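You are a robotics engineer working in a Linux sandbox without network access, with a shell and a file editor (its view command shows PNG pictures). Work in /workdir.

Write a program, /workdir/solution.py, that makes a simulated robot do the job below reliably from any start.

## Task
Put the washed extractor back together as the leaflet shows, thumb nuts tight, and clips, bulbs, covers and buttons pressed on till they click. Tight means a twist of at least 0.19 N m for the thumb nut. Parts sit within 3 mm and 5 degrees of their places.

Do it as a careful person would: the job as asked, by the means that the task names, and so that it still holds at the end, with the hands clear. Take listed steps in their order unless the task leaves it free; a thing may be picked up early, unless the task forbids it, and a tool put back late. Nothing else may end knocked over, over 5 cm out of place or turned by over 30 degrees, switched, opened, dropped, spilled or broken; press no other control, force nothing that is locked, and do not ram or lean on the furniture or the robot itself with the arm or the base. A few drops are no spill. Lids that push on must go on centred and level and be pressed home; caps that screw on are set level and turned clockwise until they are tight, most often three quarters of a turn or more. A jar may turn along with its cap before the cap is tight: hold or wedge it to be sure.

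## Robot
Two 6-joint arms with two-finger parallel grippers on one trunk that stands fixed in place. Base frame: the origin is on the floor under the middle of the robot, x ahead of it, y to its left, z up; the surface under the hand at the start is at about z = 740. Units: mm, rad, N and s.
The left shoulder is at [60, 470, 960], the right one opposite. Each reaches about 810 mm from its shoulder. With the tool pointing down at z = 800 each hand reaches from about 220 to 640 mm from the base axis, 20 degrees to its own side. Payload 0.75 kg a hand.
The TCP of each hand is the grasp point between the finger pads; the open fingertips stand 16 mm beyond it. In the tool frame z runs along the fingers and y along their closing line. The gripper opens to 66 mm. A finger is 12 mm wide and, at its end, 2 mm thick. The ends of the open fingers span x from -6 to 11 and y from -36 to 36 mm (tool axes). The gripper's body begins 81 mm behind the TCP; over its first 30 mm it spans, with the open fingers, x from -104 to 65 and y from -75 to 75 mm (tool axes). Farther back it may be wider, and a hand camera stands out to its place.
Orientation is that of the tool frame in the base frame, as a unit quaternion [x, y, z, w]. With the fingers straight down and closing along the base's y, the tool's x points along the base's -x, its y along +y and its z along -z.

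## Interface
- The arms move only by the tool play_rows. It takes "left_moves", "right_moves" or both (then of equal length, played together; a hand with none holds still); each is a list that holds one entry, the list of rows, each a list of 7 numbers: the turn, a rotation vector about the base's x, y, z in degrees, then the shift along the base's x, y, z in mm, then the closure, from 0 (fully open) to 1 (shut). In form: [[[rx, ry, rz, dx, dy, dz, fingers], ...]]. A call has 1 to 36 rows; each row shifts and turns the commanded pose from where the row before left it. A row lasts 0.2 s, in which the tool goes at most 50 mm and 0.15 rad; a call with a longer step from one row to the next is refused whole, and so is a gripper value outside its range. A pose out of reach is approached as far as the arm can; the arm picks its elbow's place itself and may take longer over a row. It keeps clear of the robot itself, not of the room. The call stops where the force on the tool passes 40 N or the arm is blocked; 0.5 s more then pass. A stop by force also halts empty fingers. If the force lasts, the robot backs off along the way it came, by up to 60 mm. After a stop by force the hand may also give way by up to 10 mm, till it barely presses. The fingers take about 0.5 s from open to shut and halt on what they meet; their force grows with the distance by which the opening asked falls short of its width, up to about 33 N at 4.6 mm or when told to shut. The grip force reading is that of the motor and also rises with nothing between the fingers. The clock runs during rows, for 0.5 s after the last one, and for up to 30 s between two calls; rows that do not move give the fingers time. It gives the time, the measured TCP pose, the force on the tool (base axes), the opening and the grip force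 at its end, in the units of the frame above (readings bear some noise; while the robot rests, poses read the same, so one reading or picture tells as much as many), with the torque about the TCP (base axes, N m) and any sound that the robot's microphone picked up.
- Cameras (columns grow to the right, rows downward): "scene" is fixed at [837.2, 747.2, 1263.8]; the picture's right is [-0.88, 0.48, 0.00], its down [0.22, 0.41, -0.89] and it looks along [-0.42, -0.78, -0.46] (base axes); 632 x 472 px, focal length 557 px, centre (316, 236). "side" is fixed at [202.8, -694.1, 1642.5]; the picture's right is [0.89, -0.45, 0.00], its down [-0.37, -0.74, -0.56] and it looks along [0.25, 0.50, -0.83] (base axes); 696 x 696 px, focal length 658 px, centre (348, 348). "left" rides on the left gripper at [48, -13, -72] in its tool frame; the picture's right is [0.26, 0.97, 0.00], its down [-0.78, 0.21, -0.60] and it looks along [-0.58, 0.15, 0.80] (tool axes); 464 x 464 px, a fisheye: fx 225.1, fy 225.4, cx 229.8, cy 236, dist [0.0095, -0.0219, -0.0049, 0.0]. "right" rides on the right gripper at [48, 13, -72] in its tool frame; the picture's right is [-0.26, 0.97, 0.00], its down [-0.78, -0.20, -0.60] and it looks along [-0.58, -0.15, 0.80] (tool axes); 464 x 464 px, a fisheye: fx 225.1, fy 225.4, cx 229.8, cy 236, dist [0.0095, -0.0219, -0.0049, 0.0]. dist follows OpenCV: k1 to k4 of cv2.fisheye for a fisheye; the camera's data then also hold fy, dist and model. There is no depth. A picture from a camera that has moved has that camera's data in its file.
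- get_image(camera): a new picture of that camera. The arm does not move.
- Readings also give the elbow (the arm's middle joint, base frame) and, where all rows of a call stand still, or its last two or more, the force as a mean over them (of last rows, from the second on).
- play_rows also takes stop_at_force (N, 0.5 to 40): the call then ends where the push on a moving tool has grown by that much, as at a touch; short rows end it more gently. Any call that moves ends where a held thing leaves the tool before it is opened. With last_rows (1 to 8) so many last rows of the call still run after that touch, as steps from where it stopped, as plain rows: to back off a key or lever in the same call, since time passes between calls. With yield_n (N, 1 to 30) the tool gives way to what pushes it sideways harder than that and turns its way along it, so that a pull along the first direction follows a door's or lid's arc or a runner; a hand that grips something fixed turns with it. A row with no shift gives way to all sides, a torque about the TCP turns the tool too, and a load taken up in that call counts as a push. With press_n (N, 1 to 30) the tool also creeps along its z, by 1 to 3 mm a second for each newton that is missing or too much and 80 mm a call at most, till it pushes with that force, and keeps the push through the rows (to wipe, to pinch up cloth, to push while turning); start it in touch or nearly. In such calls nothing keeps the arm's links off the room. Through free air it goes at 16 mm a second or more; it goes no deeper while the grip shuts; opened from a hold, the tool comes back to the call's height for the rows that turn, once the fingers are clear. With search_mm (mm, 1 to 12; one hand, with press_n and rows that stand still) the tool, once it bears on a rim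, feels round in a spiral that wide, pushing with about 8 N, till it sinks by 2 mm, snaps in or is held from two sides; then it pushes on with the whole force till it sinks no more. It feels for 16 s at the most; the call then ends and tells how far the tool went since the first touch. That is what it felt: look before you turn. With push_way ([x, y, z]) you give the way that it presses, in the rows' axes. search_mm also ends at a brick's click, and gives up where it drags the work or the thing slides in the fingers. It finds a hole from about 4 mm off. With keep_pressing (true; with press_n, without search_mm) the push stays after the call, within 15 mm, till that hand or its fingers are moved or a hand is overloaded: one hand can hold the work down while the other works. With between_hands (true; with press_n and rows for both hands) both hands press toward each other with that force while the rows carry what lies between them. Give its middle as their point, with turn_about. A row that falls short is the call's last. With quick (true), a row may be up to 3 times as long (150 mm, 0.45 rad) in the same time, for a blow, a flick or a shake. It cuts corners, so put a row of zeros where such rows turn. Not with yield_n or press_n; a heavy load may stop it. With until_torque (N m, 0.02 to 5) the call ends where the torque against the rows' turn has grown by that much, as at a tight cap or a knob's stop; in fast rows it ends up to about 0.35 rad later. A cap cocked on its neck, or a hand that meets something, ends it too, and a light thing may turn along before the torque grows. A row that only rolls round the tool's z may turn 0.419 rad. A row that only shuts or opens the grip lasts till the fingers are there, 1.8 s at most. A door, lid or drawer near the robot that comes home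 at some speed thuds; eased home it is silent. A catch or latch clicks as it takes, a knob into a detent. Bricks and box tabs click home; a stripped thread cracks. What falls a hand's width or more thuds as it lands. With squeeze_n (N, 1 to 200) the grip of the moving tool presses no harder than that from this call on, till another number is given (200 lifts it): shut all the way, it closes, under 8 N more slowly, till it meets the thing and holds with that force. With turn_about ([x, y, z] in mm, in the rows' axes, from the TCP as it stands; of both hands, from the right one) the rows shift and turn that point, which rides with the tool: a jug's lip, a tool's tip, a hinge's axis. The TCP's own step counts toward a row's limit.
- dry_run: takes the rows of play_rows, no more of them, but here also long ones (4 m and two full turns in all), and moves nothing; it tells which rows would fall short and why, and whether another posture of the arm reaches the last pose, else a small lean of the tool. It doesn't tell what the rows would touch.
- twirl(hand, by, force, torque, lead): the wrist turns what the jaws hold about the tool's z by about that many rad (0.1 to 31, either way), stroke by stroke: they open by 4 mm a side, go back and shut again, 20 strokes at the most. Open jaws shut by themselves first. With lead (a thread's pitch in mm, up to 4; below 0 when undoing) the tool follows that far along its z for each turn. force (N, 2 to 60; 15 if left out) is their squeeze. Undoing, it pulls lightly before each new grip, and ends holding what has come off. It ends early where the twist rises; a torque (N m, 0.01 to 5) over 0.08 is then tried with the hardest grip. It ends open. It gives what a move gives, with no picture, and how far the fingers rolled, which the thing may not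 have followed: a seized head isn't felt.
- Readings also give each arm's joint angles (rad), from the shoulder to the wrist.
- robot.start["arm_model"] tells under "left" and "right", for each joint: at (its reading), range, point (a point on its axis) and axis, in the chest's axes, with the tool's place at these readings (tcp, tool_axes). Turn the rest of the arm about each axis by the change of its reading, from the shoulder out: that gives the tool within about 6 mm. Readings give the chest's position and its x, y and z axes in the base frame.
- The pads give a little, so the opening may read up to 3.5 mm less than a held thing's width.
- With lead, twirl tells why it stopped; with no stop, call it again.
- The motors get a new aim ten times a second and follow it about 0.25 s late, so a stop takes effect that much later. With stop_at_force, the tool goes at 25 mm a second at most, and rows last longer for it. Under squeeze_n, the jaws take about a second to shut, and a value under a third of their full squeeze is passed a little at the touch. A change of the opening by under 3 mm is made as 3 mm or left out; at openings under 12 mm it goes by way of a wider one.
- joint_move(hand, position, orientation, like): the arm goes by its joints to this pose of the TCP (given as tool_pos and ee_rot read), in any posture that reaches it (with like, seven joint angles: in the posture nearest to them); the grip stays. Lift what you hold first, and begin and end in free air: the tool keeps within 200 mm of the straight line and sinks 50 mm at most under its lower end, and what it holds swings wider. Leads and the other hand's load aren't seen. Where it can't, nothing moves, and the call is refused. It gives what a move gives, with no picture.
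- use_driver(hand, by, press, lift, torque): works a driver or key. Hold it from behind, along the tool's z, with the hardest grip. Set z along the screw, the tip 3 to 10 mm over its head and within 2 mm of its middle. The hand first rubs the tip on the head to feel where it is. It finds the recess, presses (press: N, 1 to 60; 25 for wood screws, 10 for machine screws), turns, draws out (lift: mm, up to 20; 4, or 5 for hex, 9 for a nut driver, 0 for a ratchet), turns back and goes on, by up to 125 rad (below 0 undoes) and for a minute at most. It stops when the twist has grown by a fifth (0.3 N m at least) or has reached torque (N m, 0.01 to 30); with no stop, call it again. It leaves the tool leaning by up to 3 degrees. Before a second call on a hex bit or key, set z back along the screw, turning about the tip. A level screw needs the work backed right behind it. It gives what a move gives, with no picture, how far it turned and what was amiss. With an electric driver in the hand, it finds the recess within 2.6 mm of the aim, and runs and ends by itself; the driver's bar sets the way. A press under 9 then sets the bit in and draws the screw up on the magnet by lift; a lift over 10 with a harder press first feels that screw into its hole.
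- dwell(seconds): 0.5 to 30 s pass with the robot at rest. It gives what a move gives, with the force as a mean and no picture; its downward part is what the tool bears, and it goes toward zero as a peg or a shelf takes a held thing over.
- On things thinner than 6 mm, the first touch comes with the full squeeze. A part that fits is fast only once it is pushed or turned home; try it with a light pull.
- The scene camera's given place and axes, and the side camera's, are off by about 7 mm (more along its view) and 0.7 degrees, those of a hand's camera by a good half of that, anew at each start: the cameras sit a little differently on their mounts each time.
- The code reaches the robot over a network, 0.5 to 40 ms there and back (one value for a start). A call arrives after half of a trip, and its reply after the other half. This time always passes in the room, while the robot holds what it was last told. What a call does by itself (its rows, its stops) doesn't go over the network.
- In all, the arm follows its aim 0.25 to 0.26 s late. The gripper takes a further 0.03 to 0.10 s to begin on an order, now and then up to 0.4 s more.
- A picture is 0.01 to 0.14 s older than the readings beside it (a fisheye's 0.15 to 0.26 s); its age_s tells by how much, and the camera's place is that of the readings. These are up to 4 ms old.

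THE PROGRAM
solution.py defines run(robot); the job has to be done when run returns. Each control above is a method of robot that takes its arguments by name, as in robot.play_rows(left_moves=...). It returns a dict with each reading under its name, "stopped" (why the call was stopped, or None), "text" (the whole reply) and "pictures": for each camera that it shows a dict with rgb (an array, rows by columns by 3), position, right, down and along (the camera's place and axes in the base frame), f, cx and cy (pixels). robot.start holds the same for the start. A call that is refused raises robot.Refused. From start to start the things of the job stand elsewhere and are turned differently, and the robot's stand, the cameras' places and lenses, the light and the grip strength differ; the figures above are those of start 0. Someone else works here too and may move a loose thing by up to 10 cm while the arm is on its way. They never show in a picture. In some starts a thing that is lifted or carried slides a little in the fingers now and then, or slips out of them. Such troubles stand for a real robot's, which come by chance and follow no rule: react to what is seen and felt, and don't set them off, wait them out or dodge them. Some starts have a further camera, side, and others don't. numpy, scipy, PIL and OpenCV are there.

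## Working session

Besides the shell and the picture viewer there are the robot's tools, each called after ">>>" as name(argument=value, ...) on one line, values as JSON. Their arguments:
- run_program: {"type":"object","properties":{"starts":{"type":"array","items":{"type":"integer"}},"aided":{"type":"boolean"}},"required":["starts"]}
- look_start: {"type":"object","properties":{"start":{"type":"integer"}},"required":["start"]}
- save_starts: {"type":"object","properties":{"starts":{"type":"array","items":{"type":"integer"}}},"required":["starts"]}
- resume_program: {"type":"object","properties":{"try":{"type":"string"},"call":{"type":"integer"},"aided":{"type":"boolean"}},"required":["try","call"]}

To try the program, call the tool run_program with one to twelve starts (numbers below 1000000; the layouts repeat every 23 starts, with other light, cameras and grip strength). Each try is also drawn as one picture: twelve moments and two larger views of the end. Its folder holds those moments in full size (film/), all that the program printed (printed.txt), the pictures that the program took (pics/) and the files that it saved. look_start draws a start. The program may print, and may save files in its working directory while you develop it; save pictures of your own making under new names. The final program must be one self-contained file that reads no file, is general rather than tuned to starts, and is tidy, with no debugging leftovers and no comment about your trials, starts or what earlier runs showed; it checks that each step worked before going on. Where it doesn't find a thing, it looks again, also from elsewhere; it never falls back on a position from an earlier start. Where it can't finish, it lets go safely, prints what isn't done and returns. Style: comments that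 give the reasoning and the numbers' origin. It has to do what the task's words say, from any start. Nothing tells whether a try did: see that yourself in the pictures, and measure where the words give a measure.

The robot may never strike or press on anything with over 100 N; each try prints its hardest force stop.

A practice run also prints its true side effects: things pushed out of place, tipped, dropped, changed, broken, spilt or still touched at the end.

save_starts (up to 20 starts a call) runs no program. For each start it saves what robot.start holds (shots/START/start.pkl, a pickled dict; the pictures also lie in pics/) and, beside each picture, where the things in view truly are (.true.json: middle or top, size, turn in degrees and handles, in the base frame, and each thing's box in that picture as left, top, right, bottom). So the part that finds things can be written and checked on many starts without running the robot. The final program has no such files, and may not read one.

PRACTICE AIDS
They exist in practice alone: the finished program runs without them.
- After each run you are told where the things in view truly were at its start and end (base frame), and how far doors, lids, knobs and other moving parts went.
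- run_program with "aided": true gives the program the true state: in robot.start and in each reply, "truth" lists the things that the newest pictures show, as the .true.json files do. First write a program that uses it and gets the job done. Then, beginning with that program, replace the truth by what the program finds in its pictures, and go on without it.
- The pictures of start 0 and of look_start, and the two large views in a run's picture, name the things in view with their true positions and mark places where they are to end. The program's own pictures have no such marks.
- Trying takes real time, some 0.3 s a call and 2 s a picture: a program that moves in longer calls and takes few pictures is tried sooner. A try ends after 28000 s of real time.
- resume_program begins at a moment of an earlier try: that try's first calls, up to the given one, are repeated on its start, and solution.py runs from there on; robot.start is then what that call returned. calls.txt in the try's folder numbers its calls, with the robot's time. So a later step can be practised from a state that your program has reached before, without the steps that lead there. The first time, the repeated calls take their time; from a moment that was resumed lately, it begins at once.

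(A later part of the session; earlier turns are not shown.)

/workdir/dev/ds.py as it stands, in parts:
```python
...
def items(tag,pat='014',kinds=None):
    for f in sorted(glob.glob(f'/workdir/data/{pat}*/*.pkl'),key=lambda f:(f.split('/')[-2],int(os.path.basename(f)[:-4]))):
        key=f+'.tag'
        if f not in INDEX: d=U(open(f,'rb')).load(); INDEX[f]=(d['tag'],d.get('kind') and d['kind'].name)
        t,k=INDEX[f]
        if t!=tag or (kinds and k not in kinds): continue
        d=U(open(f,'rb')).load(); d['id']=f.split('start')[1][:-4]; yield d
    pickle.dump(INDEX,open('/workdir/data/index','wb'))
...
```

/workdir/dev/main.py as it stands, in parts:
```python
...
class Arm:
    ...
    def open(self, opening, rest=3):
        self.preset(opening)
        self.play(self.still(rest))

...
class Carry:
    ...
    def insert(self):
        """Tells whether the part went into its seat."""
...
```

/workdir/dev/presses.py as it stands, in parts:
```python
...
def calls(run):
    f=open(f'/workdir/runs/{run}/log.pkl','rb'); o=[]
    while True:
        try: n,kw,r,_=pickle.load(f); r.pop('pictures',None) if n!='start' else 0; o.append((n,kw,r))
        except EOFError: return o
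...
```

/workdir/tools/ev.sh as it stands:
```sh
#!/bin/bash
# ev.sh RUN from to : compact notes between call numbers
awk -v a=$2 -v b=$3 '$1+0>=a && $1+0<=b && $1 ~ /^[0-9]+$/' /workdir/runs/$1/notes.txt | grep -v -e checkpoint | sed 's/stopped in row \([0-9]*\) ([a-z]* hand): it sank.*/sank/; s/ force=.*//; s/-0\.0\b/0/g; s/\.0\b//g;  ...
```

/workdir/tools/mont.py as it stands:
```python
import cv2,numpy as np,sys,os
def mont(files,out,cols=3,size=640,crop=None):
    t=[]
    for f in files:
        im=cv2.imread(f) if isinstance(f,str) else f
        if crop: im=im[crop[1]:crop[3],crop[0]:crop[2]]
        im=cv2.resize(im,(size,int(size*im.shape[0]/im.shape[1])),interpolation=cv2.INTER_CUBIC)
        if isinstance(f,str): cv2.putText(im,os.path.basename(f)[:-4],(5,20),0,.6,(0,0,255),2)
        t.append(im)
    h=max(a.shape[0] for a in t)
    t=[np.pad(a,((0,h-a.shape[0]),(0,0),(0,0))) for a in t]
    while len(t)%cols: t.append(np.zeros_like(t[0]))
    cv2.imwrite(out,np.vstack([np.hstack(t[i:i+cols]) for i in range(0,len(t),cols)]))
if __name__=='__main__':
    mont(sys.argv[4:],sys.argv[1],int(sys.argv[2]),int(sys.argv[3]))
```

```bash
cd /workdir && cat src/40_arm.py src/75_steps.py
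```

```text
# ----------------------------------------------------------------------------------------------
# One arm: readings, pictures and motion
# ----------------------------------------------------------------------------------------------

FULL_OPENING = 66.0
PAD = np.array([4.0, 0.0, 12.0])  # the point of the tool that is brought onto a part's axis
SQUEEZE = 30  # N, a little under the gripper's full force
STIFFNESS = 1000 * np.array([90, 240, 310, 55, 140, 100])  # of the joints in N mm a radian, from how a pushing tool gives way
# A finger in the tool frame, y counted outward from its pad: two convex pieces, and three edges
# of its outline with the background on their left. Measured in the hand cameras' pictures.
BLADE = np.array([(-0.8, 0, 16), (9, 0, 16), (9, 2, 16), (-0.8, 2, 16), (-21, 6, -40), (18, 23, -30), (18, 5, -30),
                  (-29, 10, -64), (14, 28, -52)])
KNUCKLE = np.array([(x, y, z) for y in (6, 28) for x, z in ((20, -37), (25, -43), (27, -49), (15, -78), (-27, -75))])
FINGER_EDGES = np.vstack([line((-15.1, 4.0, -23.2), (-0.8, 0, 16), 2.5), line((-0.8, 0, 16), (9, 0, 16), 1),
                          line((9, 2, 16), (14.5, 14.3, -11.6), 2.5)])


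def both_fingers(points, opening):
    one = points + [0, opening / 2, 0]
    return one, one * [1, -1, 1]


class Arm:
    def __init__(self, robot, name):
        self.robot, self.name, self.side = robot, name, 1 if name == "left" else -1
        start = robot.start
        self.kin = Kinematics(start["arm_model"][name], np.array(start["chest position"]).round())
        self.offsets = np.zeros(6)  # true joint angles less the read ones
        self.slack = np.zeros(6)  # where in its dead band each joint's command stands
        self.load = np.zeros(6)  # how much farther it stands, to make the tool push
        self.closure, self.sounds = 0.0, ""
        self.failed = []  # tool poses at which something went wrong
        self.cast = np.ones(3, np.float32)
        heading = self.side * 5 * DEG  # parked high over its own side, out of the other arm's way
        self.parking = pose(tool_axes(heading, 0), self.kin.shoulder + 330 * toward(heading) + 30 * UP)
        self.read(start)
        self.given_mount = inverse(self.kin.forward(self.q)) @ Picture(start["pictures"][name]).given
        self.mount = self.given_mount.copy()  # the camera's true pose in the tool frame

    def read(self, reply):
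        name = self.name
        self.q = self.kin.solve(pose(Rotation.from_quat(reply[name + "_ee_rot"]).as_matrix(), reply[name + "_tool_pos"]))
        self.width = reply[name + "_width"]
        self.force = np.array(reply[name + "_wrist_force"])
        self.reply = reply
        self.sounds += "".join(text for text in reply["text"].splitlines() if text.startswith("heard"))

    @property
    def pose(self):
        return self.kin.forward(self.q + self.offsets)

    @property
    def dropped(self):
        return "left the tool" in (self.reply["stopped"] or "")

    # ---- pictures

    def look(self):
        self.read(self.robot.dwell(seconds=0.6))  # a picture is up to 0.26 s old, and the arm creeps on after a move
        return self.develop(Picture(self.robot.get_image(camera=self.name)["pictures"][self.name]))

    def develop(self, picture, margin=2):
        """Give a picture its true pose and strike out the fingers, with a margin in pixels."""
        if not hasattr(picture, "q"):
            picture.q, picture.width = self.kin.solve(picture.given @ inverse(self.given_mount)), self.width
        picture.tool = self.kin.forward(picture.q + self.offsets)
        picture.pose, picture.cast = picture.tool @ self.mount, self.cast
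        covered = np.zeros_like(picture.disc)
        covered[415:] = 1  # the gripper's rail
        for piece in (*both_fingers(BLADE, picture.width), *both_fingers(KNUCKLE, picture.width)):
            P = apply(inverse(self.mount), piece)
            P = P[cv2.convexHull((P[:, :2] / np.maximum(P[:, 2:], 1)).astype(np.float32), returnPoints=False)[:, 0]]
            border = np.linspace(P, np.roll(P, -1, 0), 6, endpoint=False, axis=1).reshape(-1, 3)
            cv2.fillPoly(covered, [np.round(picture.project(border)).astype(np.int32)], 1)
        picture.free = picture.disc & (1 - cv2.dilate(covered, np.ones((2 * margin + 1,) * 2, np.uint8)))
        picture.black = np.median(picture.raw[:415][(picture.disc & covered)[:415] > 0])  # the fingers tell the exposure
        return picture

    def fit_fingers(self, pictures):
        """Where the open fingers stand before the camera. In the mean of many pictures they alone
        stay sharp. The mount is off by some millimetres, but hardly turned."""
        view, mean = copy.copy(pictures[0]), np.mean([p.pale() for p in pictures], 0)
        view.pose, view.free = self.given_mount, view.disc
        one = FINGER_EDGES + [0, view.width / 2, 0, 0, 0, 0]
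        edges = [(np.vstack([one, one * [1, -1, 1, -1, 1, -1]]), mean)]
        fits = [Fit(view, pose(p=shift), lambda T: edges, (14, 10, 7, 5, 3, 2, 2), pose(), [5] * 3 + [0.2 * DEG] * 3)
                for shift in np.vstack([np.zeros(3), 5 * np.eye(3), -5 * np.eye(3)])]
        return max(fits, key=lambda fit: fit.support)

    # ---- motion

    def play(self, rows, **options):
        self.read(self.robot.play_rows(**{self.name + "_moves": [rows]}, **options))
        return self.reply

    def still(self, count):
        return [[0, 0, 0, 0, 0, 0, self.closure]] * count

    def rows(self, A, B):
        shift, turn = B[:3, 3] - A[:3, 3], to_rotvec(B[:3, :3] @ A[:3, :3].T)
        n = int(max(norm(shift) / 49, norm(turn) / 0.148)) + 1  # a row may go 50 mm and 0.15 rad
        return [[*(turn / DEG / n).tolist(), *(shift / n).tolist(), self.closure]] * n

    def dead_band(self):
        """Half the angle by which a joint's command can move before friction lets the joint
        follow: the least that quick reversals show, as making up for more sets the arm hunting.
        The shoulder's grows with its load; the elbow's fades as the arm stretches."""
        wrist = self.kin.wrist(self.pose)
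        shoulder, elbow = 0.55 + 0.2 * (norm(wrist[:2]) - 450) / 150, np.interp(norm(wrist), (490, 590), (0.25, 0))
        return np.array([0.13, shoulder, elbow, 0.05, 0.05, 0.15]) * DEG

    def command(self, q):
        """The pose to ask for so that the joints come to read q: the arm's weight bends the
        shoulder, the elbow and the wrist by so many degrees."""
        T, axes, _ = self.kin.links(q)
        reach, lever = norm(self.kin.wrist(T)[:2]), axes[4] @ np.cross(UP, T[:3, 2])
        return self.kin.forward(q - np.array([0, 1.13 + 0.41 * (reach - 450) / 150, 0.55, 0, 0.5 * lever, 0]) * DEG)

    def drive(self, goals, rest=1, forces=None, **options):
        """Take the arm through true joint angles, pushing with a force at each if any is given;
        tells whether it got through. Each joint's command runs ahead of the joint by its dead
        band, so that the joint turns round when the path does; that of a joint which is to stay
        goes to the middle of the band, where small errors don't move it."""
        band, start, q, slack, rows = self.dead_band(), self.q, self.q + self.load, self.slack, []
        if forces is not None:
            goals = [goal + self.kin.jacobian(goal, apply(self.kin.forward(goal), PAD))[:3].T @ force / STIFFNESS for goal, force in zip(goals, forces)]
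        command = self.command(q + slack)
        for goal in np.array(goals) - self.offsets:
            slack = np.where(np.abs(goal - q) > 0.05 * DEG, np.sign(goal - q) * np.maximum(band, slack * np.sign(goal - q)), 0.6 * slack)
            q, target = goal, self.command(goal + slack)
            rows += self.rows(command, target)
            command = target
        rows += self.still(rest)
        for first in range(0, len(rows), 36):
            if self.play(rows[first:first + 36], **options)["stopped"]:
                self.slack = self.load = np.zeros(6)  # after a stop the command is the measured pose
                return False
        self.load = (q - self.q) * (forces is not None)
        stuck = (np.abs(self.q - start) < 0.12 * DEG) & (forces is None)
        self.slack = np.where(stuck, np.clip(slack + q - self.q, -2 * band - 0.2 * DEG, 2 * band + 0.2 * DEG), np.clip(slack, -band, band))
        return True

    def follow(self, path, **options):
        return self.drive([self.kin.solve(T) for T in path], **options)

    def line(self, T, step=25.0, **options):
        return self.follow(self.kin.straight(self.pose, T, step), **options)

    def swing(self, T, **options):
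        return self.follow(self.kin.swing(self.pose, T), **options)

    def steer(self, T, point, **options):
        """A short move that brings a point of the tool to where it would be at T. The waist and
        the shoulder stick most, so the wrist takes up small errors by leaning a little."""
        now = self.pose
        rise = (apply(T, point) - apply(now, point))[2]
        base = raised(now, rise) if abs(rise) > 1.5 else now
        error = np.r_[apply(T, point) - apply(base, point), to_rotvec(T[:3, :3] @ base[:3, :3].T)]
        if norm(error[:3]) > 4 or norm(error[3:]) > 2 * DEG:
            return self.line(T, 12, **options)
        q = self.kin.solve(base)
        weights = 1 / np.array([0.25, 0.25, 0.7, 1.2 * DEG, 1.2 * DEG, 0.5 * DEG])
        ease = np.array([0.15, 0.3 if abs(rise) > 3 else 0.1, 0.5, 2, 2, 1]) * DEG
        A = weights[:, None] * self.kin.jacobian(q, apply(base, point)) * ease
        step = ease * np.linalg.solve(A.T @ A + np.eye(6), A.T @ (weights * error))
        return self.drive(np.linspace(self.q + self.offsets, q + step, int(abs(rise) / 10) + 2)[1:], **options)

    def settle(self, T, point, within=1.0, tries=4):
        """Correct by the readings until the point is within so many mm sideways, twice that in height."""
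        for _ in range(tries):
            near = norm((apply(T, point) - apply(self.pose, point)) * [1, 1, 0.5]) < within and norm(gap(self.pose, T)[3:]) < 1.5 * DEG
            if near or not self.steer(T, point):
                break

    def press(self, force):
        """Push straight down with so many N. Merely aiming lower would also push sideways, as hard
        as downward when the hand leans."""
        self.drive([self.q + self.offsets] * 8, 3, np.linspace(0, -force * UP, 9)[1:])

    def relax(self):
        """Stop pushing, or the hand would drop when it opens. The joints' friction keeps a few N up."""
        self.play(self.rows(self.command(self.q + self.slack + self.load), self.command(self.q)) + self.still(1))
        self.slack = self.load = np.zeros(6)

    def feel(self, span):
        """Push down lightly, feeling round for a hole within so many mm."""
        if not self.play(self.still(5), press_n=8, push_way=[0, 0, -1], search_mm=span)["stopped"]:
            self.play(self.still(5), press_n=1, push_way=[0, 0, -1])
        self.slack = self.load = np.zeros(6)

    def preset(self, opening):
        """The opening for the moves to come."""
        self.closure = float(np.clip(1 - opening / FULL_OPENING, 0, 1))

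    def open(self, opening, rest=3):
        self.preset(opening)
        self.play(self.still(rest))

    def shut(self, squeeze=SQUEEZE):
        self.preset(0)
        self.play(self.still(4), squeeze_n=squeeze)

    def within_reach(self, T, spare=24):
        """T, drawn toward the shoulder as far as needed."""
        while self.kin.reach_left(T) < spare:
            T = shifted(T, -4 * toward(self.kin.bearing(T[:3, 3])))
        return T

    @property
    def parked(self):
        return norm(gap(self.pose, self.parking)[:3]) < 40

    def park(self):
        if not self.parked:
            self.swing(self.parking)


def calibrate(arms, views, fingers, body):
    """Joint offsets, camera mounts and the body's pose that explain the views, each an arm, a
    picture and the body's pose in the camera. The spreads are what the readings are off by."""
    noise = np.array([0.6] * 3 + [0.15 * DEG] * 3)
    spread = np.array([1, 1, 1, 2.5, 2.5, 2.5]) * DEG
    units = np.array([1, 1, 1, DEG, DEG, DEG])

    def adopt(x):
        for arm, own in zip(arms, x[4:].reshape(2, 12)):
            arm.offsets = own[:6] * spread
            arm.mount = inverse(fingers[arm].pose @ small(own[6:] * units)) @ arm.given_mount
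        return pose(rot_z(yaw_of(body) + x[3] * DEG), [*(body[:2, 3] + x[:2]), TABLE + BODY_HEIGHT + x[2]])

    def misfit(x):
        back = inverse(adopt(x))
        out = [gap(inverse(M), back @ arm.kin.forward(p.q + arm.offsets) @ arm.mount) / noise for arm, p, M in views]
        for arm, own in zip(arms, x[4:].reshape(2, 12)):
            out += [own[:6], (own[6:] * units) @ np.linalg.cholesky(fingers[arm].information)]
        return np.concatenate(out + [x[:4] / [50, 50, 3, 10]])

    return adopt(least_squares(misfit, np.zeros(28), loss="soft_l1", f_scale=2).x)


# ----------------------------------------------------------------------------------------------
# The leaflet's steps
# ----------------------------------------------------------------------------------------------

class Seat:
    """Where a part belongs in the body's frame, and the heights of its foot: it meets what guides
    it at `mouth`, its own weight takes it down to `rest`, and it ends at `depth`. A part that is
    well guided may be let go higher by one of the `lifts`."""

    def __init__(self, kind, place, mouth, rest, depth=None, lifts=(0,)):
        self.kind, self.place, self.mouth, self.rest, self.lifts = kind, np.array(place), mouth, rest, lifts
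        self.depth = rest if depth is None else depth
        self.slop = max(2.5, 0.25 * (mouth - rest))  # from so much higher it can only drop home

    def at(self, z):
        return pose(p=(*self.place, z))


GUARD_SEAT = Seat(GUARD, FAN, 14, 0)
STEPS = [[Seat(IMPELLER, FAN, 0, -36, lifts=(0, 8, 16))],
         [Seat(NUT, FAN, -6, -12.5, -18.5)],
         [GUARD_SEAT],
         [Seat(NUT, stud, 14, 9, 3) for stud in STUDS],
         [Seat(CHARCOAL, well, 0, -32.5, lifts=(0, 10, 20)) for well in WELLS],
         [Seat(GREASE, well, 0, -7) for well in WELLS],
         [Seat(CLIP, peg, 11, 1, 0) for peg in PEGS],
         [Seat(BULB, socket, 9, 1, 0) for socket in SOCKETS],
         [Seat(COVER, socket, 6, 1, 0) for socket in SOCKETS],
         [Seat(CUP, POCKET, 0, -18)],
         *([Seat(BUTTONS[colour], disc, 11, 1, 0)] for colour, disc in DISCS.items())]
CLICKING = (CLIP, BULB, COVER, *BUTTONS.values())
```

```bash
cd /workdir && python3 tools/mont.py v/m1.png 2 600 runs/023_start127/o/0164_sight.jpg runs/023_start127/o/0175_sight.jpg runs/023_start127/o/0179_sight.jpg runs/023_start127/o/0190_sight.jpg; cat dev/rec.py | head -40; cat dev/presses.py | head -30
```

```text
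import pickle,time,numpy as np
class Rec:
    """logging proxy: replies (without pixels) go to log.pkl, one pickle per call"""
    def __init__(s,robot,echo=False):
        s.r=robot; s.start=robot.start; s.Refused=robot.Refused; s.f=open('log.pkl','wb'); s.n=0; s.echo=echo; s.truth=robot.start.get('truth'); s.t=0; s.tag=''
        pickle.dump(('start',{},robot.start,''),s.f)
    def __getattr__(s,name):
        def call(**kw):
            r=getattr(s.r,name)(**kw); s.n+=1; s.t=r.get('time_s',s.t)
            if r.get('truth'): s.truth=r['truth']
            pickle.dump((name,kw,{k:v for k,v in r.items() if k!="text" or name!="get_image"},s.tag),s.f); s.f.flush()
            if name!='get_image':
                ex=[l for l in r['text'].split('\n') if not l.startswith(('time_s','left_','right_','chest','left joints','right joints'))]
                if ex and s.echo: print(f'   [{s.n} {name} t={s.t}]',' | '.join(ex))
            return r
        return call
def load(d):
    f=open(f'/workdir/runs/{d}/log.pkl','rb'); o=[]
    while True:
        try: o.append(pickle.load(f))
        except EOFError: return o
class Replay:
    """gives the logged replies in order, whatever is asked"""
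    def __init__(s,run):
        s.L=load(run); s.start=s.L[0][2]; s.i=0; s.Refused=RuntimeError; s.tag=''
    def __getattr__(s,name):
        def call(**kw):
            s.i+=1
            while s.L[s.i][0]!=name: s.i+=1
            return s.L[s.i][2]
        return call
    def things(s):
        out={}
        for n,kw,r,t in s.L[:s.i+1]:
            for t in r.get('truth') or []: out[(t['name'],tuple(t['centre']))]=t
        return list(out.values())
import sys; sys.path.insert(0,'/workdir/dev')
from harness import *
from rec import load
def calls(run):
    f=open(f'/workdir/runs/{run}/log.pkl','rb'); o=[]
    while True:
        try: n,kw,r,_=pickle.load(f); r.pop('pictures',None) if n!='start' else 0; o.append((n,kw,r))
        except EOFError: return o
def arms_of(run):
    n=min(int(os.path.basename(f)[:-4]) for f in glob.glob(f'/workdir/runs/{run}/ck/*.pkl')); return {a.name[0]:a for a in restore(run,n).arms}
if __name__=='__main__':
  rows=[]
  for run in sorted(glob.glob(f'/workdir/runs/{sys.argv[1]}_*')):
    run=os.path.basename(run); L=calls(run); A=arms_of(run); first=None
    for l in open(f'/workdir/runs/{run}/notes.txt'):
        if ' pressed ' in l:
            n=int(l.split()[0]); a=A[l.split()[2]]; by=int(l.split('by=')[1].split()[0])
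            if first is None: first=n-1
            a.read(L[first][2]); T0=a.pose; q0=a.q; F0=a.force; a.read(L[n][2]); T1=a.pose
            R=rot_z(a.kin.bearing(T0[:3,3])); d=R.T@(apply(T1,PAD)-apply(T0,PAD)); load=a.kin.jacobian(q0+a.offsets,apply(T0,PAD))[:3].T@(-by*UP)/STIFFNESS
            rows.append((round(abs(tilt_of(T0))),f"{run[9:]} {n} t{tilt_of(T0):.0f} r{norm((T0[:3,3]-a.kin.shoulder)[:2]):.0f} q5={q0[4]/DEG:.0f} by{by} d={fmt(d)} F0={fmt(R.T@F0)} F={fmt(R.T@a.force)} dq={fmt((a.q-q0)[[1,2,4]]/DEG)} cmd={fmt(load[[1,2,4]]/DEG)}"))
        elif 'relaxed' in l: first=None
  rows.sort(key=lambda r:-r[0]); print('\n'.join(r[1] for r in rows[:int(sys.argv[2])])); print('\n'.join(r[1] for r in rows[-40::8]))
```

View /workdir/v/m1.png

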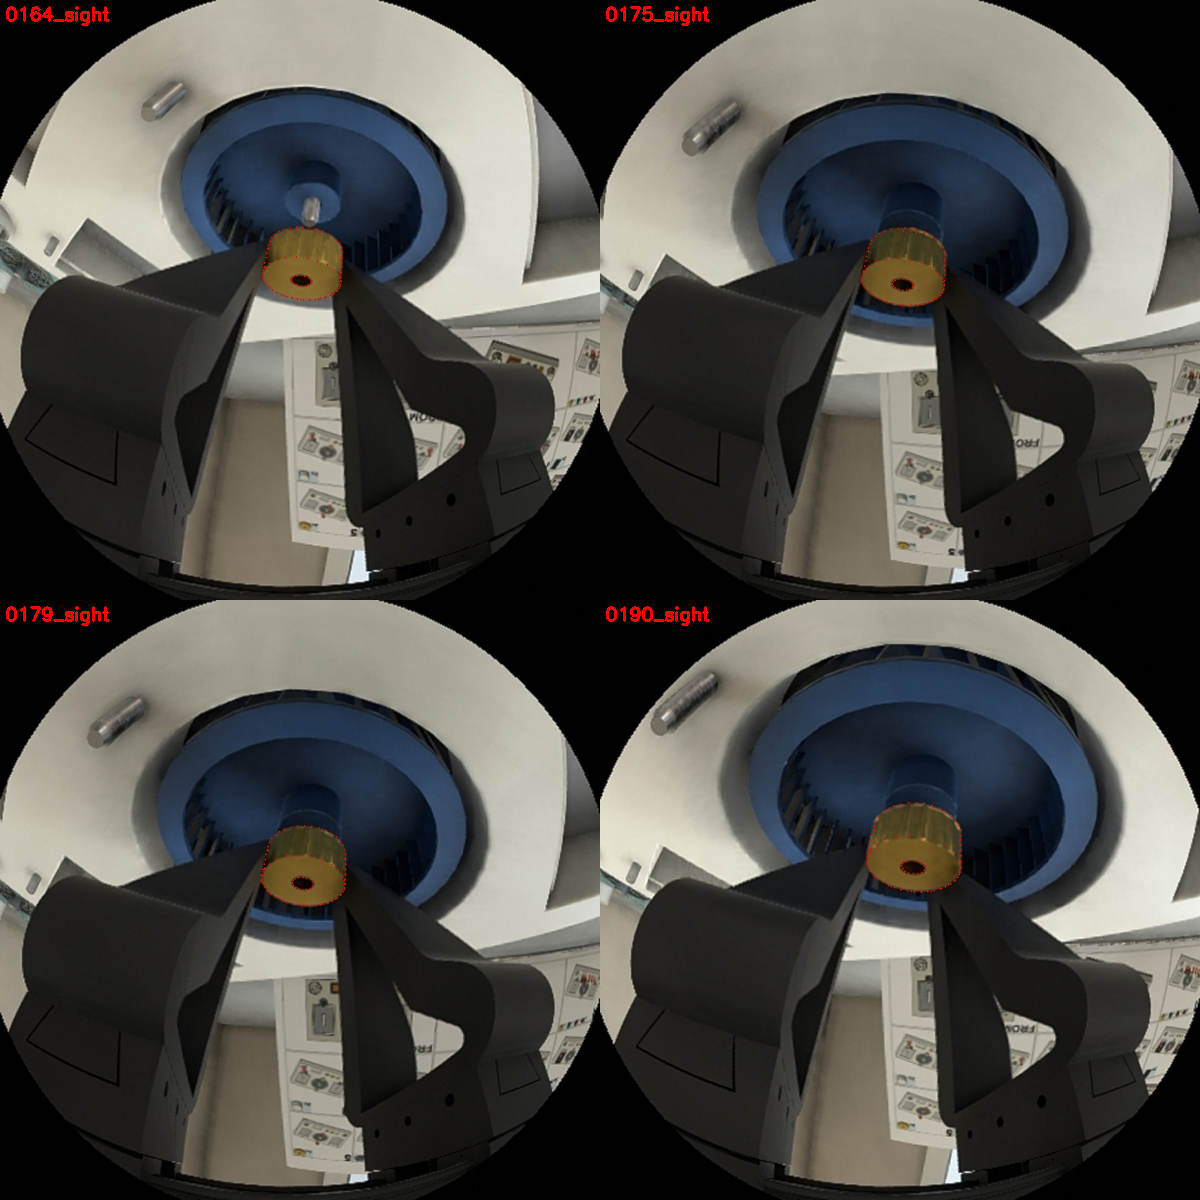

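```bash
cd /workdir && cat > /tmp/raw.py <<'E'
import sys; sys.path.insert(0,'/workdir/dev')
from presses import *
run,a,b,side=sys.argv[1],int(sys.argv[2]),int(sys.argv[3]),sys.argv[4]
L=calls(run)
for i in range(a,b+1):
    n,kw,r=L[i]
    rows=kw.get(side+'_moves'); opt={k:v for k,v in kw.items() if not k.endswith('_moves')}
    tot=np.sum(rows[0],0)[:6].round(1) if rows else ''
    ex=[l for l in r.get('text','').split('\n') if l and not l.startswith(('time_s','left_','right_','chest','left joints','right joints','left elbow','right elbow'))]
    print(i,n,len(rows[0]) if rows else '',tot,opt,'|',r.get(side+'_tool_pos'),r.get(side+'_wrist_force'),r.get(side+'_width'),' '.join(ex)[:200])
    if n=='get_image' and r.get('truth'):
        print('    ',[(t['name'],t['centre'],t.get('turn')) for t in r['truth'] if any(w in t['name'] for w in sys.argv[5:])])
E
python3 /tmp/raw.py 023_start127 164 192 left extractor nut impeller hood
```

```text
164 get_image   {'camera': 'left'} | None None None 
     [('countertop extractor', [516.0, 6.0, 773.0], None), ('fan impeller', [549.0, 4.0, 770.0], None), ('thumb nut', [547.0, 5.0, 804.0], None), ('thumb nut', [520.0, -285.0, 751.0], None), ('thumb nut', [346.0, -167.0, 747.0], None)]
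165 play_rows 3 [  1.5   1.1  -0.1  -2.1   2.8 -30.7] {} | [545.6, 0.9, 814.8] [1.4, -1.4, 1.7] 23.7 
166 play_rows 2 [0.3 0.1 0.3 0.1 1.6 2.4] {} | [545.5, 3.1, 813.6] [-0.6, 0.8, -0.2] 23.7 
167 play_rows 2 [-0.4  0.1  0.2 -0.2 -0.8  2.3] {} | [544.8, 3.7, 812.7] [-3.2, 4.3, -0.1] 23.7 
168 play_rows 2 [-0.2 -0.5 -0.4  0.7 -1.3  2.4] {} | [544.5, 2.5, 814.1] [-4.0, 4.4, 0.2] 23.7 
169 play_rows 3 [  0.6   0.2  -0.   -0.3   1.4 -12.8] {} | [546.4, 2.4, 808.4] [-0.7, 0.9, 2.3] 23.7 
170 play_rows 3 [ 0.   0.4  0.1 -1.1  0.2 -4. ] {} | [546.2, 2.5, 805.0] [0.5, -0.3, 2.4] 23.7 
171 play_rows 5 [0. 0. 0. 0. 0. 0.] {'press_n': 8, 'push_way': [0, 0, -1], 'search_mm': 3} | [548.1, -0.1, 800.3] [-3.5, 2.0, 9.3] 23.1 the left tool went since the first touch: [2.4, -2.6, -4.0]
172 play_rows 5 [0. 0. 0. 0. 0. 0.] {'press_n': 1, 'push_way': [0, 0, -1]} | [547.9, -0.1, 800.5] [3.2, -4.9, 1.9] 23.1 
173 play_rows 3 [-0.5 -0.5  0.  -0.1 -0.1 49.4] {} | [538.5, 9.4, 800.5] [16.1, -16.5, -15.0] 23.1 
174 dwell   {'seconds': 0.6} | [538.2, 10.0, 800.6] [15.4, -14.7, -15.7] 23.1 
175 get_image   {'camera': 'left'} | None None None 
     [('countertop extractor', [506.0, 16.0, 773.0], None), ('fan impeller', [539.0, 15.0, 770.0], None), ('thumb nut', [538.0, 15.0, 787.0], None), ('thumb nut', [520.0, -285.0, 751.0], None), ('thumb nut', [346.0, -167.0, 747.0], None)]
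176 play_rows 4 [ 0.2  0.4  0.3 -1.5  1.7 19. ] {} | [533.7, 14.6, 800.8] [17.7, -16.1, -19.3] 23.1 
177 play_rows 3 [-0.8 -2.3  0.5  2.1 -3.5 18.8] {} | [533.6, 14.8, 800.3] [0.6, -0.8, -3.9] 23.1 stops so far: 1, the hardest at 40 N stopped in row 3 (left hand): the force on the tool passed its limit at 40 N (the readings are from after the stop); the commanded pose is now the measured one
178 dwell   {'seconds': 0.6} | [533.6, 14.8, 800.3] [-0.9, 0.3, -2.1] 23.1 stops so far: 1, the hardest at 40 N
179 get_image   {'camera': 'left'} | None None None 
     [('countertop extractor', [502.0, 20.0, 773.0], None), ('fan impeller', [534.0, 20.0, 770.0], None), ('thumb nut', [534.0, 20.0, 787.0], None), ('thumb nut', [520.0, -285.0, 751.0], None), ('thumb nut', [346.0, -167.0, 747.0], None)]
180 play_rows 3 [-0.4 -0.9 -0.4  1.4 -1.1 17.5] {} | [533.4, 14.8, 800.6] [7.0, -7.3, -11.5] 23.1 stops so far: 1, the hardest at 40 N
181 play_rows 2 [ 0.  -0.3 -0.3 -0.  -0.1  8.7] {} | [531.6, 17.0, 800.4] [7.9, -7.3, -13.7] 23.1 stops so far: 1, the hardest at 40 N
182 play_rows 2 [-1.  -0.8 -0.   1.9 -2.7  9.4] {} | [530.5, 17.8, 800.4] [0.8, -1.4, -17.3] 23.1 stops so far: 1, the hardest at 40 N
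183 play_rows 2 [-1.7 -1.5  0.2  3.5 -1.3  8.3] {} | [530.9, 17.8, 800.4] [13.8, -13.3, -9.5] 23.1 stops so far: 1, the hardest at 40 N
184 play_rows 2 [-1.1 -1.   0.   2.3 -3.3  9.3] {} | [530.9, 17.8, 800.4] [12.2, -11.1, -9.7] 23.1 stops so far: 1, the hardest at 40 N
185 play_rows 2 [-1.1 -1.   0.1  2.4 -3.   9.3] {} | [532.6, 15.6, 801.6] [13.4, -11.0, -21.6] 23.1 stops so far: 1, the hardest at 40 N
186 play_rows 5 [0. 0. 0. 0. 0. 0.] {'press_n': 8, 'push_way': [0, 0, -1], 'search_mm': 3} | [544.1, 5.4, 800.9] [11.2, -11.0, 0.4] 19.8 the left tool went since the first touch: [3.1, -3.7, 0.5] stops so far: 1, the hardest at 40 N
187 play_rows 5 [0. 0. 0. 0. 0. 0.] {'press_n': 1, 'push_way': [0, 0, -1]} | [544.2, 5.4, 800.8] [7.4, -8.0, 5.3] 19.8 stops so far: 1, the hardest at 40 N
188 play_rows 3 [-0.6 -0.5  0.   0.2 -0.3 45.7] {} | [534.9, 14.6, 800.6] [16.6, -16.4, -14.9] 19.8 stops so far: 1, the hardest at 40 N
189 dwell   {'seconds': 0.6} | [534.7, 14.9, 800.6] [16.2, -15.2, -13.6] 19.8 stops so far: 1, the hardest at 40 N
190 get_image   {'camera': 'left'} | None None None 
     [('countertop extractor', [496.0, 27.0, 773.0], None), ('fan impeller', [528.0, 27.0, 770.0], None), ('thumb nut', [528.0, 28.0, 787.0], None), ('thumb nut', [520.0, -285.0, 751.0], None), ('thumb nut', [346.0, -167.0, 747.0], None)]
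191 play_rows 4 [ 2.7  3.1  0.1  0.9 -2.   0.6] {} | [536.8, 14.3, 818.6] [-4.5, 3.2, 0.0] 0.0 stops so far: 1, the hardest at 40 N stopped in row 4 (left hand): the held thing left the tool; the commanded pose is now the measured one
192 play_rows 6 [  5.    4.5   3.5 -21.9  18.   86.7] {} | [517.7, 34.0, 895.5] [7.1, -6.8, -1.5] 65.8 stops so far: 1, the hardest at 40 N
```

```bash
cd /workdir && python3 /tmp/raw.py 023_start131 156 186 left nut | cut -c1-260; bash tools/ev.sh 023_start124 845 897 | cut -c1-200
```

```text
156 play_rows 3 [-0.4 -0.   0.6  1.  -0.4 -8.1] {} | [546.1, 16.9, 813.6] [-3.0, 2.9, 1.1] 23.3 
157 play_rows 2 [-0.  -0.8 -0.4  1.5 -0.5  3.2] {} | [546.7, 16.7, 812.3] [-1.4, 0.5, 0.9] 23.3 
158 play_rows 3 [ 0.1  0.2  0.2 -0.2  0.3 -7.8] {} | [547.3, 16.9, 807.7] [-2.2, 2.0, 1.6] 23.3 
159 play_rows 3 [-0.2  0.3  0.4 -0.2 -0.2 -3.8] {} | [548.2, 15.9, 807.5] [0.3, -0.5, 5.0] 23.3 
160 play_rows 3 [ 0.5  0.3 -0.4 -1.3  1.1 -3.8] {} | [547.6, 15.9, 806.9] [-2.4, 1.9, 5.1] 23.3 
161 play_rows 5 [0. 0. 0. 0. 0. 0.] {'press_n': 8, 'push_way': [0, 0, -1], 'search_mm': 3} | [547.3, 15.4, 802.8] [4.7, -4.0, 4.1] 23.3 the left tool went since the first touch: [-0.4, -0.2, -4.0] stopped in row 5 (left hand): it sank and bears again, or is he
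162 play_rows 3 [0. 0. 0. 0. 0. 0.] {} | [548.3, 15.5, 801.8] [6.8, -6.3, -0.2] 39.3 
163 play_rows 3 [-0.6 -0.5 -0.2 -0.4 -0.6 43.6] {} | [544.0, 17.5, 829.0] [0.9, 0.8, -4.3] 39.3 
164 dwell   {'seconds': 0.6} | [544.3, 17.4, 829.7] [1.3, -0.8, -4.9] 39.3 
165 get_image   {'camera': 'left'} | None None None 
     [('thumb nut', [544.0, 10.0, 787.0], None), ('thumb nut', [531.0, -264.0, 751.0], None), ('thumb nut', [415.0, -277.0, 751.0], None)]
166 play_rows 11 [  2.1   4.7  37.7  -5.9  -2.1 -14.4] {} | [543.8, 12.1, 837.7] [-0.1, 0.8, 1.8] 36.3 
167 play_rows 2 [-0.7 -0.6  0.2 -0.1  0.  10.9] {} | [542.5, 14.4, 830.8] [12.5, -12.8, -2.5] 36.3 
168 dwell   {'seconds': 0.6} | [542.4, 14.4, 831.0] [11.5, -12.0, -2.2] 36.3 
169 get_image   {'camera': 'left'} | None None None 
     [('thumb nut', [544.0, 10.0, 787.0], None), ('thumb nut', [531.0, -264.0, 751.0], None), ('thumb nut', [415.0, -277.0, 751.0], None)]
170 play_rows 3 [  0.9   1.1   0.2  -1.7   1.7 -32.5] {} | [543.1, 14.1, 820.3] [1.2, -1.5, 2.5] 36.3 
171 play_rows 3 [ -0.1   0.3   0.3  -0.5   0.1 -18.6] {} | [540.2, 16.2, 795.3] [-8.6, 9.3, 1.4] 36.3 
172 play_rows 2 [-1.4 -1.7 -0.8  4.2 -4.7 23.8] {} | [542.3, 12.7, 803.3] [9.7, -9.6, -2.8] 36.3 
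173 play_rows 2 [ 0.5  0.4  0.4 -0.6  2.3 -5.1] {} | [541.7, 15.0, 802.7] [-3.6, 4.1, -1.8] 36.3 
174 play_rows 4 [0. 0. 0. 0. 0. 0.] {'squeeze_n': 30} | [542.7, 13.6, 808.2] [3.1, -3.7, 0.2] 23.6 
175 play_rows 11 [  0.6  -7.5 -74.    6.1   4.5 -10.4] {} | [549.6, 11.6, 814.6] [-9.9, 5.3, 5.7] 23.4 
176 play_rows 2 [0. 0. 0. 0. 0. 0.] {} | [547.6, 13.4, 806.8] [-8.3, 5.2, 1.9] 36.4 
177 play_rows 11 [ 0.8  9.  74.1 -7.8 -2.3 -5.3] {} | [542.8, 17.6, 798.4] [-11.2, 11.8, 1.3] 36.4 
178 dwell   {'seconds': 0.6} | [543.4, 17.6, 798.8] [-6.5, 8.0, 2.4] 36.4 
179 get_image   {'camera': 'left'} | None None None 
     [('thumb nut', [548.0, -18.0, 765.0], None), ('thumb nut', [531.0, -264.0, 751.0], None), ('thumb nut', [415.0, -277.0, 751.0], None)]
180 play_rows 2 [-1.7 -0.8 -0.6  1.1 -5.9 18.1] {} | [544.2, 13.3, 801.7] [12.2, -12.6, -2.6] 36.4 
181 play_rows 2 [ 0.7  0.8  0.3 -2.   2.4 -4.7] {} | [541.6, 15.2, 804.1] [-6.2, 6.3, -1.3] 36.4 
182 play_rows 2 [  0.8   0.3  -0.3  -0.2   1.5 -16.4] {} | [543.1, 13.6, 799.3] [-0.2, 0.1, 1.3] 36.4 
183 play_rows 4 [0. 0. 0. 0. 0. 0.] {'squeeze_n': 30} | [542.8, 14.0, 796.4] [6.5, -7.6, 2.3] 5.2 
184 play_rows 3 [0. 0. 0. 0. 0. 0.] {} | [542.6, 14.1, 796.2] [0.6, -0.5, 0.7] 36.2 
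185 play_rows 3 [-1.2 -0.8 -0.2  1.3 -1.6 52. ] {} | [540.4, 15.4, 828.0] [-1.1, 2.7, -2.7] 36.2 
186 play_rows 10 [  2.2   0.6 -37.1 -18.6  21.3  69.6] {} | [522.5, 29.1, 904.1] [11.3, -11.0, -0.4] 66.0 
845 r MOVE nut at=[360.3 0.2 792.5] tilts=[8 8] cost=62.46 to=seat
849 r find nut merit=0.99 moved=[-2.4 -0.4 -0.2 0 0 0]
852 r find nut merit=0.97 moved=[-0.1 -0.5 0.6 0 0.1 0]
856 r grip off=[-0.7 0.3 0.4 0.3 0.5 -0.4] missed=1.00 width=23.30 want=24.60
860 r sight nut held=1.00 slid=[0.6 -0.1 0.4 -0.1 0.3 0] w=23.30
860 - body sup=0.97 n=178 off=[0.4 0.3 0.9 -0.2 0.5 2.3]
863 r sight nut held=0.98 slid=[0 0 0 0 0.2 0] w=23.30
863 - body sup=0.99 n=154 off=[-1.7 -0.4 1.8 -0.4 0.3 1.1]
864 r offered at=[0.2 -0.5 17.8] bias=[0 0 0]
865 lower[0.4 0.7 11.6][0.7 0.4 8.1]
867 > the right: [0.2, -0.1, -1.5]
868 r searched at=[0.9 0.7 6.6]
872 - body sup=0.95 n=159 off=[-1.2 0 1.9 -0.4 0.4 0.6]
872 r inspect nut at=[1.3 0.4 -0.6] want=9.00 sup=0.96 n=97 true=[512,-107,809] y167 t0
872 r SWEEP tilt=1.08 by=240.00 cost=42.59
876 - body sup=0.80 n=283 off=[0.6 3.9 3.4 -0.1 -0.4 0.1]
876 r inspect nut at=[-1.6 -4.4 -1.9] want=9.00 sup=0.96 n=97 true=[512,-107,809] y167 t0
882 r stroke by=240.00 z=7.76 before=[0.6 -0.5 0.2] after=[2.2 4.3 12.3] twist=0.06 F=[-0.1 -1.7 3.8] w=23.30
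883 r free twist=0.13 before=[0.6 -0.5 0.2]
886 - body sup=0.94 n=214 off=[0.4 2 1.6 -0.4 0 0.2]
886 r inspect nut at=[0.6 1.8 3.4] want=7.76 sup=0.18 n=88 true=
893 - SETBACK why=the nut has come off its stud
896 - search nut found=[('thumb nut', [593, -93, 739], 0.96)]
896 r MOVE nut at=[592.6 -93 739.3] tilts=[21 21] cost=176.47 to=seat
```

```bash
cd /workdir && cat > /tmp/str.py <<'E'
import glob,re,numpy as np,sys
def vec(l,k): return np.array([float(x) for x in l.split(k+'=[')[1].split(']')[0].split()])
rows=[]
for f in sorted(sum((glob.glob(f'/workdir/runs/{r}_*/notes.txt') for r in sys.argv[1:]),[])):
    k=0
    for l in open(f):
        if ' SWEEP ' in l: k=0; tilt=float(l.split('tilt=')[1].split()[0])
        if ' stroke ' in l:
            z=float(l.split(' z=')[1].split()[0]); a=vec(l,'after'); b=vec(l,'before'); by=float(l.split('by=')[1].split()[0])
            rows.append((k,tilt,by,np.hypot(*a[:2]),a[2]-z,np.hypot(*b[:2]),b[2],z<-5)); k+=1
            if k==1 and (a[2]-z>2 or np.hypot(*a[:2])>3): print(f[14:26],l.split()[0],tilt,by,b,a-[0,0,z])
R=np.array(rows)
for name,m in (('first',R[:,0]==0),('second',R[:,0]==1),('later',R[:,0]>1)):
    print(name,m.sum(),'lat',np.percentile(R[m,3],[50,90,99,100]).round(1),'up',np.percentile(R[m,4],[1,10,50,90,99,100]).round(1))
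E
python3 /tmp/str.py 016 017 022 023
```

```text
016_start46/ 780 21.0 135.0 [-0.4  0.2  4.1] [ 3.9 -2.5 -8.2]
016_start52/ 804 36.0 75.0 [-0.3 -0.4  8.8] [ 1.5 -0.6  4.4]
016_start54/ 717 27.0 45.0 [-0.1 -0.1  3. ] [-3.4  -2.4   1.79]
016_start55/ 559 1.08 240.0 [-0.   0.6  9.8] [-3.5  -3.    0.88]
016_start56/ 189 27.0 75.0 [ -0.3   1.4 -11.2] [-2.9  -1.    2.21]
016_start56/ 275 27.0 90.0 [  0.3   1.8 -13.3] [-3.4  -2.9   0.28]
016_start56/ 665 15.0 135.0 [0.4 0.6 7.4] [-3.4  -3.8  -0.71]
016_start58/ 170 32.0 75.0 [  2.4   1.7 -10.7] [3.3  1.2  2.81]
016_start59/ 639 1.08 45.0 [0.4 1.5 6. ] [ 13.4  -13.5    2.68]
016_start60/ 203 1.08 240.0 [  0.4   0.5 -13.1] [-3.8  -1.4  -0.03]
016_start60/ 493 1.08 240.0 [0.3 0.  7.9] [-3.2  -1.7  -0.99]
016_start60/ 740 15.0 135.0 [0.5 0.6 9. ] [-3.5  -2.5  -0.92]
016_start66/ 478 32.0 90.0 [ -0.9   0.5 -14.6] [-2.6  -0.2   2.85]
016_start66/ 981 27.0 105.0 [-0.  -0.3  7. ] [-2.6  -3.4  -1.91]
016_start68/ 247 21.0 90.0 [ -0.4  -0.3 -10. ] [-1.1   0.3   2.52]
017_start72/ 184 1.08 240.0 [-0.5  1.3  2.7] [-4.8  -2.4   2.87]
017_start72/ 395 1.08 240.0 [-0.4 -0.3 -0.7] [-2.7  -2.4  -1.08]
017_start72/ 586 27.0 90.0 [ 0.4 -0.2 -0.5] [-3.9  -2.5   0.45]
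017_start76/ 420 1.08 240.0 [ 0.5  0.5 -1.1] [-3.2  -1.6  -1.13]
017_start91/ 525 1.08 240.0 [ 0.5 -1.3 -2.1] [ 2.6  -1.8  -2.04]
022_start111 419 1.08 240.0 [-0.6  0.2 -0.2] [-0.3  -3.1  -1.63]
022_start112 185 32.0 75.0 [-0.4 -0.2 -0.3] [-2.6  -3.9  -3.99]
022_start112 597 27.0 105.0 [-0.3  0.3 -0.1] [-3.5  -2.5   0.59]
023_start114 180 21.0 90.0 [ 0.5 -0.   0. ] [-2.8  -3.1  -2.85]
023_start119 944 27.0 90.0 [-0.1  0.2  3.4] [0.6  0.5  3.05]
023_start123 174 1.08 240.0 [0.4 0.6 2.5] [-2.1   2.6   1.27]
023_start124 569 1.08 240.0 [-0.4 -0.7 -0.3] [ 3.5   1.1  -0.73]
023_start124 882 1.08 240.0 [ 0.6 -0.5  0.2] [2.2  4.3  4.54]
023_start124 934 1.08 240.0 [-0.2  0.7 -0.1] [-3.4  -3.2  -2.01]
023_start131 175 27.0 75.0 [-0.9 -0.5  1. ] [4.   0.9  3.11]
023_start135 189 32.0 75.0 [ 1.2 -0.  -0.9] [-2.4  -2.7   0.21]
023_start135 631 27.0 105.0 [-0.6  0.1  0.6] [-2.7  -2.5   0.89]
023_start135 1063 27.0 90.0 [ 1.  -0.8 -1.6] [-2.7  -3.9  -0.85]
first 134 lat [ 1.6  4.2  5.3 19. ] up [-3.9 -2.  -0.4  1.3  4.   4.5]
second 132 lat [1.6 3.6 4.7 5.8] up [-2.8 -2.  -0.   1.6  3.   5.2]
later 2552 lat [ 1.3  3.4  7.5 19.2] up [-3.  -1.4  0.1  1.5  3.   4.3]
```

```bash
cd /workdir && for s in 119 125 127 123 114 115 117; do grep -h "DROP" runs/023_start$s/notes.txt | cut -c1-200 | sed "s/^/$s /"; done; bash tools/ev.sh 023_start119 1655 1720 | cut -c1-200;  bash tools/ev.sh 023_start125 1575 1620 | cut -c1-200; bash tools/ev.sh 023_start127 1365 1450 | cut -c1-200
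```

```text
119 505 t729 DROP guard 17 31 [ 536. -185.  885.] [([522.0, -245.0, 770.0], 17)]
119 1291 t1907 DROP grease filter 3 12 [522. 215. 887.] [([570.0, 286.0, 755.0], 0), ([563.0, -375.0, 755.0], 0), ([704.0, 429.0, 756.0], 0)]
119 1404 t2038 DROP clip 4 11 [407. 171. 882.] [([450.0, 229.0, 759.0], 28), ([336.0, -109.0, 802.0], 0)]
119 1659 t2418 DROP lamp cover 5 8 [296. 151. 859.] [([329.0, 279.0, 761.0], 180)]
125 493 t698 DROP guard 9 31 [ 540. -382.  882.] [([502.0, -422.0, 754.0], 0)]
125 886 t1290 DROP clip 3 7 [ 512. -338.  826.] [([520.0, 202.0, 753.0], 0), ([513.0, -310.0, 753.0], 0)]
125 1326 t1898 DROP grease filter 6 12 [507.  83. 885.] [([568.0, 145.0, 758.0], 10), ([442.0, -198.0, 796.0], 0), ([512.0, 360.0, 760.0], 0)]
125 1578 t2246 DROP lamp cover 10 18 [450. 171. 884.] [([492.0, 288.0, 761.0], 180)]
125 1866 t2656 DROP grease cup 9 30 [388. 198. 891.] [([477.0, 234.0, 774.0], 106)]
125 1995 t2822 DROP red button 8 15 [401.  25. 881.] []
127 107 t162 DROP impeller 4 20 [449. 291. 882.] [([405.0, 387.0, 758.0], 0)]
127 427 t619 DROP thumb nut 25 44 [ 477. -263.  867.] [([494.0, 28.0, 766.0], 178), ([472.0, -269.0, 751.0], 0), ([375.0, -220.0, 751.0], 0)]
127 1232 t1768 DROP bulb 2 21 [599. 467. 878.] [([645.0, 507.0, 748.0], 90), ([325.0, -400.0, 748.0], 90)]
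127 1367 t1977 DROP lamp cover 11 16 [381. 180. 889.] [([362.0, 280.0, 761.0], 180)]
127 1722 t2484 DROP red button 18 22 [349.  18. 881.] []
123 303 t487 DROP guard 5 18 [ 452. -308.  883.] [([414.0, -384.0, 754.0], 0)]
123 686 t1138 DROP charcoal filter 8 18 [481.  99. 886.] [([529.0, 200.0, 762.0], 1), ([570.0, -310.0, 755.0], 0)]
123 964 t1466 DROP clip 10 20 [ 458. -235.  882.] [([344.0, 123.0, 749.0], 0), ([514.0, -316.0, 753.0], 0)]
123 1087 t1628 DROP bulb 10 14 [ 588. -145.  887.] [([505.0, -45.0, 805.0], 0), ([291.0, -192.0, 807.0], 0)]
123 1401 t2236 DROP lamp cover 1 4 [ 294. -192.  857.] [([424.0, 114.0, 757.0], 0)]
114 812 t1212 DROP thumb nut 1 11 [542. 100. 875.] [([561.0, 132.0, 751.0], 0), ([474.0, -142.0, 781.0], 0), ([409.0, -144.0, 803.0], 0)]
114 1129 t1711 DROP grease filter 1 12 [636. 134. 887.] [([671.0, 135.0, 755.0], 0), ([469.0, -24.0, 796.0], 0), ([566.0, 280.0, 760.0], 0)]
114 1323 t2006 DROP bulb 26 26 [470. 278. 802.] [([462.0, 273.0, 758.0], 0), ([456.0, -300.0, 807.0], 0)]
115 1014 t1544 DROP charcoal filter 7 18 [433.   5. 890.] [([314.0, 45.0, 760.0], 140), ([503.0, -266.0, 771.0], 0)]
115 1496 t2296 DROP bulb 16 29 [511. 204. 887.] [([588.0, 229.0, 752.0], 90), ([389.0, -294.0, 807.0], 0)]
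115 1695 t2583 DROP green button 6 11 [390. -94. 882.] []
117 798 t1146 DROP bulb 19 31 [401. 198. 881.] [([492.0, 197.0, 752.0], 90), ([363.0, 152.0, 748.0], 90)]
1655 l grip off=[0.5 -0.2 0.5 0.1 0.8 0.1] missed=0.58 width=40.80 want=43
1659 DROP lamp cover 5 8 [296. 151. 859.] [([329, 279, 761], 180)]
1659 - SETBACK why=the lamp cover slipped out
1662 - search found=[]
1668 - fallen lamp cover worth=0.59 merit=0.01 at=[482.4 383.3 761.5] lean=0.00
1674 - fallen lamp cover worth=0.71 merit=0.00 at=[586.8 382.3 761.5] lean=0.00
1680 - fallen lamp cover worth=0.62 merit=0.00 at=[394.7 365.4 761.5] lean=0.00
1683 - search found=[]
1689 - fallen lamp cover worth=0.58 merit=0.01 at=[482.5 381.9 761.5] lean=0.00
1695 - fallen lamp cover worth=1.01 merit=0.01 at=[621 287.2 768.3] lean=23.06
1701 - fallen lamp cover worth=0.75 merit=0.01 at=[593.6 385.5 761.5] lean=0.00
1704 - search found=[]
1710 - fallen lamp cover worth=0.80 merit=0.02 at=[593.4 279.6 761.5] lean=0.01
1716 - fallen lamp cover worth=0.82 merit=0.05 at=[532.1 265.6 779.1] lean=38.95
1578 DROP lamp cover 10 18 [450. 171. 884.] [([492, 288, 761], 180)]
1578 - SETBACK why=the lamp cover slipped out
1581 - search found=[]
1584 - search found=[]
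1587 - search found=[]
1593 - fallen lamp cover worth=1.07 merit=0.00 at=[614.5 237 767.4] lean=14.57
1599 - fallen lamp cover worth=1.12 merit=0.06 at=[541.7 246.5 782.4] lean=14.03
1605 - fallen lamp cover worth=0.96 merit=0.00 at=[575.2 238.7 767.6] lean=16.51
1608 - search found=[]
1611 - search found=[]
1617 - fallen lamp cover worth=2.20 merit=0.08 at=[506.7 620.6 764.6] lean=27.43
1620 - search found=[]
1365 > heard: thud
1367 DROP lamp cover 11 16 [381. 180. 889.] [([362, 280, 761], 180)]
1367 - SETBACK why=the lamp cover slipped out
1370 - search lamp cover found=[('lamp cover', [354, 283, 744], 0.53)]
1376 - fallen lamp cover worth=2.16 merit=0.05 at=[591.6 487.1 766.1] lean=26.99
1382 - fallen lamp cover worth=1.94 merit=0.18 at=[431.5 209.3 777.3] lean=26.12
1382 r MOVE lamp cover at=[397.6 -474.8 739.2] tilts=[0.1 -0.3] cost=17.35 to=seat
1386 r find lamp cover merit=0.93 moved=[0.1 2.2 -1.1 -0.1 0 0]
1389 r find lamp cover merit=0.86 moved=[0.3 0.4 -0.9 0 -0.1 0]
1391 r grip off=[0.5 0.8 0.3 -0.3 -0.1 0] missed=0.73 width=41.90 want=43
1395 r sight lamp cover held=0.87 slid=[0.2 0.1 -0.6 0.2 1.1 0] w=41.90
1395 - body sup=0.99 n=224 off=[0.2 0 1.4 0.6 -0.1 0.1]
1401 r sight lamp cover held=0.86 slid=[-0.6 -0.1 0.3 0.3 -1.7 0] w=41.90
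1401 - body sup=0.96 n=223 off=[-0.3 -0.4 1.5 0.6 0 0.1]
1405 r offered at=[0.4 -0.7 8.7] bias=[0 0 0]
1406 lower[-1.8 1 4.6][0 0.1 -0.5]
1408 > the right: [0.3, 0.3, -0.3]
1409 r searched at=[-0.4 0.6 -0.5]
1410 > heard: snap
1410 r pressed by=20 at=[0.2 0.4 -2.4] F=[1.1 2.2 22.3] w=41.90
1411 r relaxed at=[0.1 0.2 -2.3] F=[3.7 5.7 3.7]
1415 - body sup=0.95 n=321 off=[0.4 -0.2 1.9 0.6 0 0.1]
1415 r inspect lamp cover at=[-0.8 -0.1 -2.5] want=1.00 sup=0.81 n=125 true=
1415 l MOVE lamp cover at=[354.2 283.4 744.1] tilts=[0.3 -0.3] cost=18.09 to=seat
1419 l find lamp cover merit=0.29 moved=[-3.4 -2.7 -0.9 0 -0.1 0]
1419 - SETBACK why=the lamp cover isn't where it was
1422 - search found=[]
1428 - fallen lamp cover worth=0.80 merit=0.00 at=[515.6 313.7 768.4] lean=19.58
1434 - fallen lamp cover worth=1.82 merit=0.06 at=[528 669 766.6] lean=30.28
1440 - fallen lamp cover worth=0.94 merit=0.00 at=[591 288.1 761.5] lean=0.00
1443 - search found=[]
1449 - fallen lamp cover worth=0.90 merit=0.00 at=[585.1 277.7 761.5] lean=0.00
```

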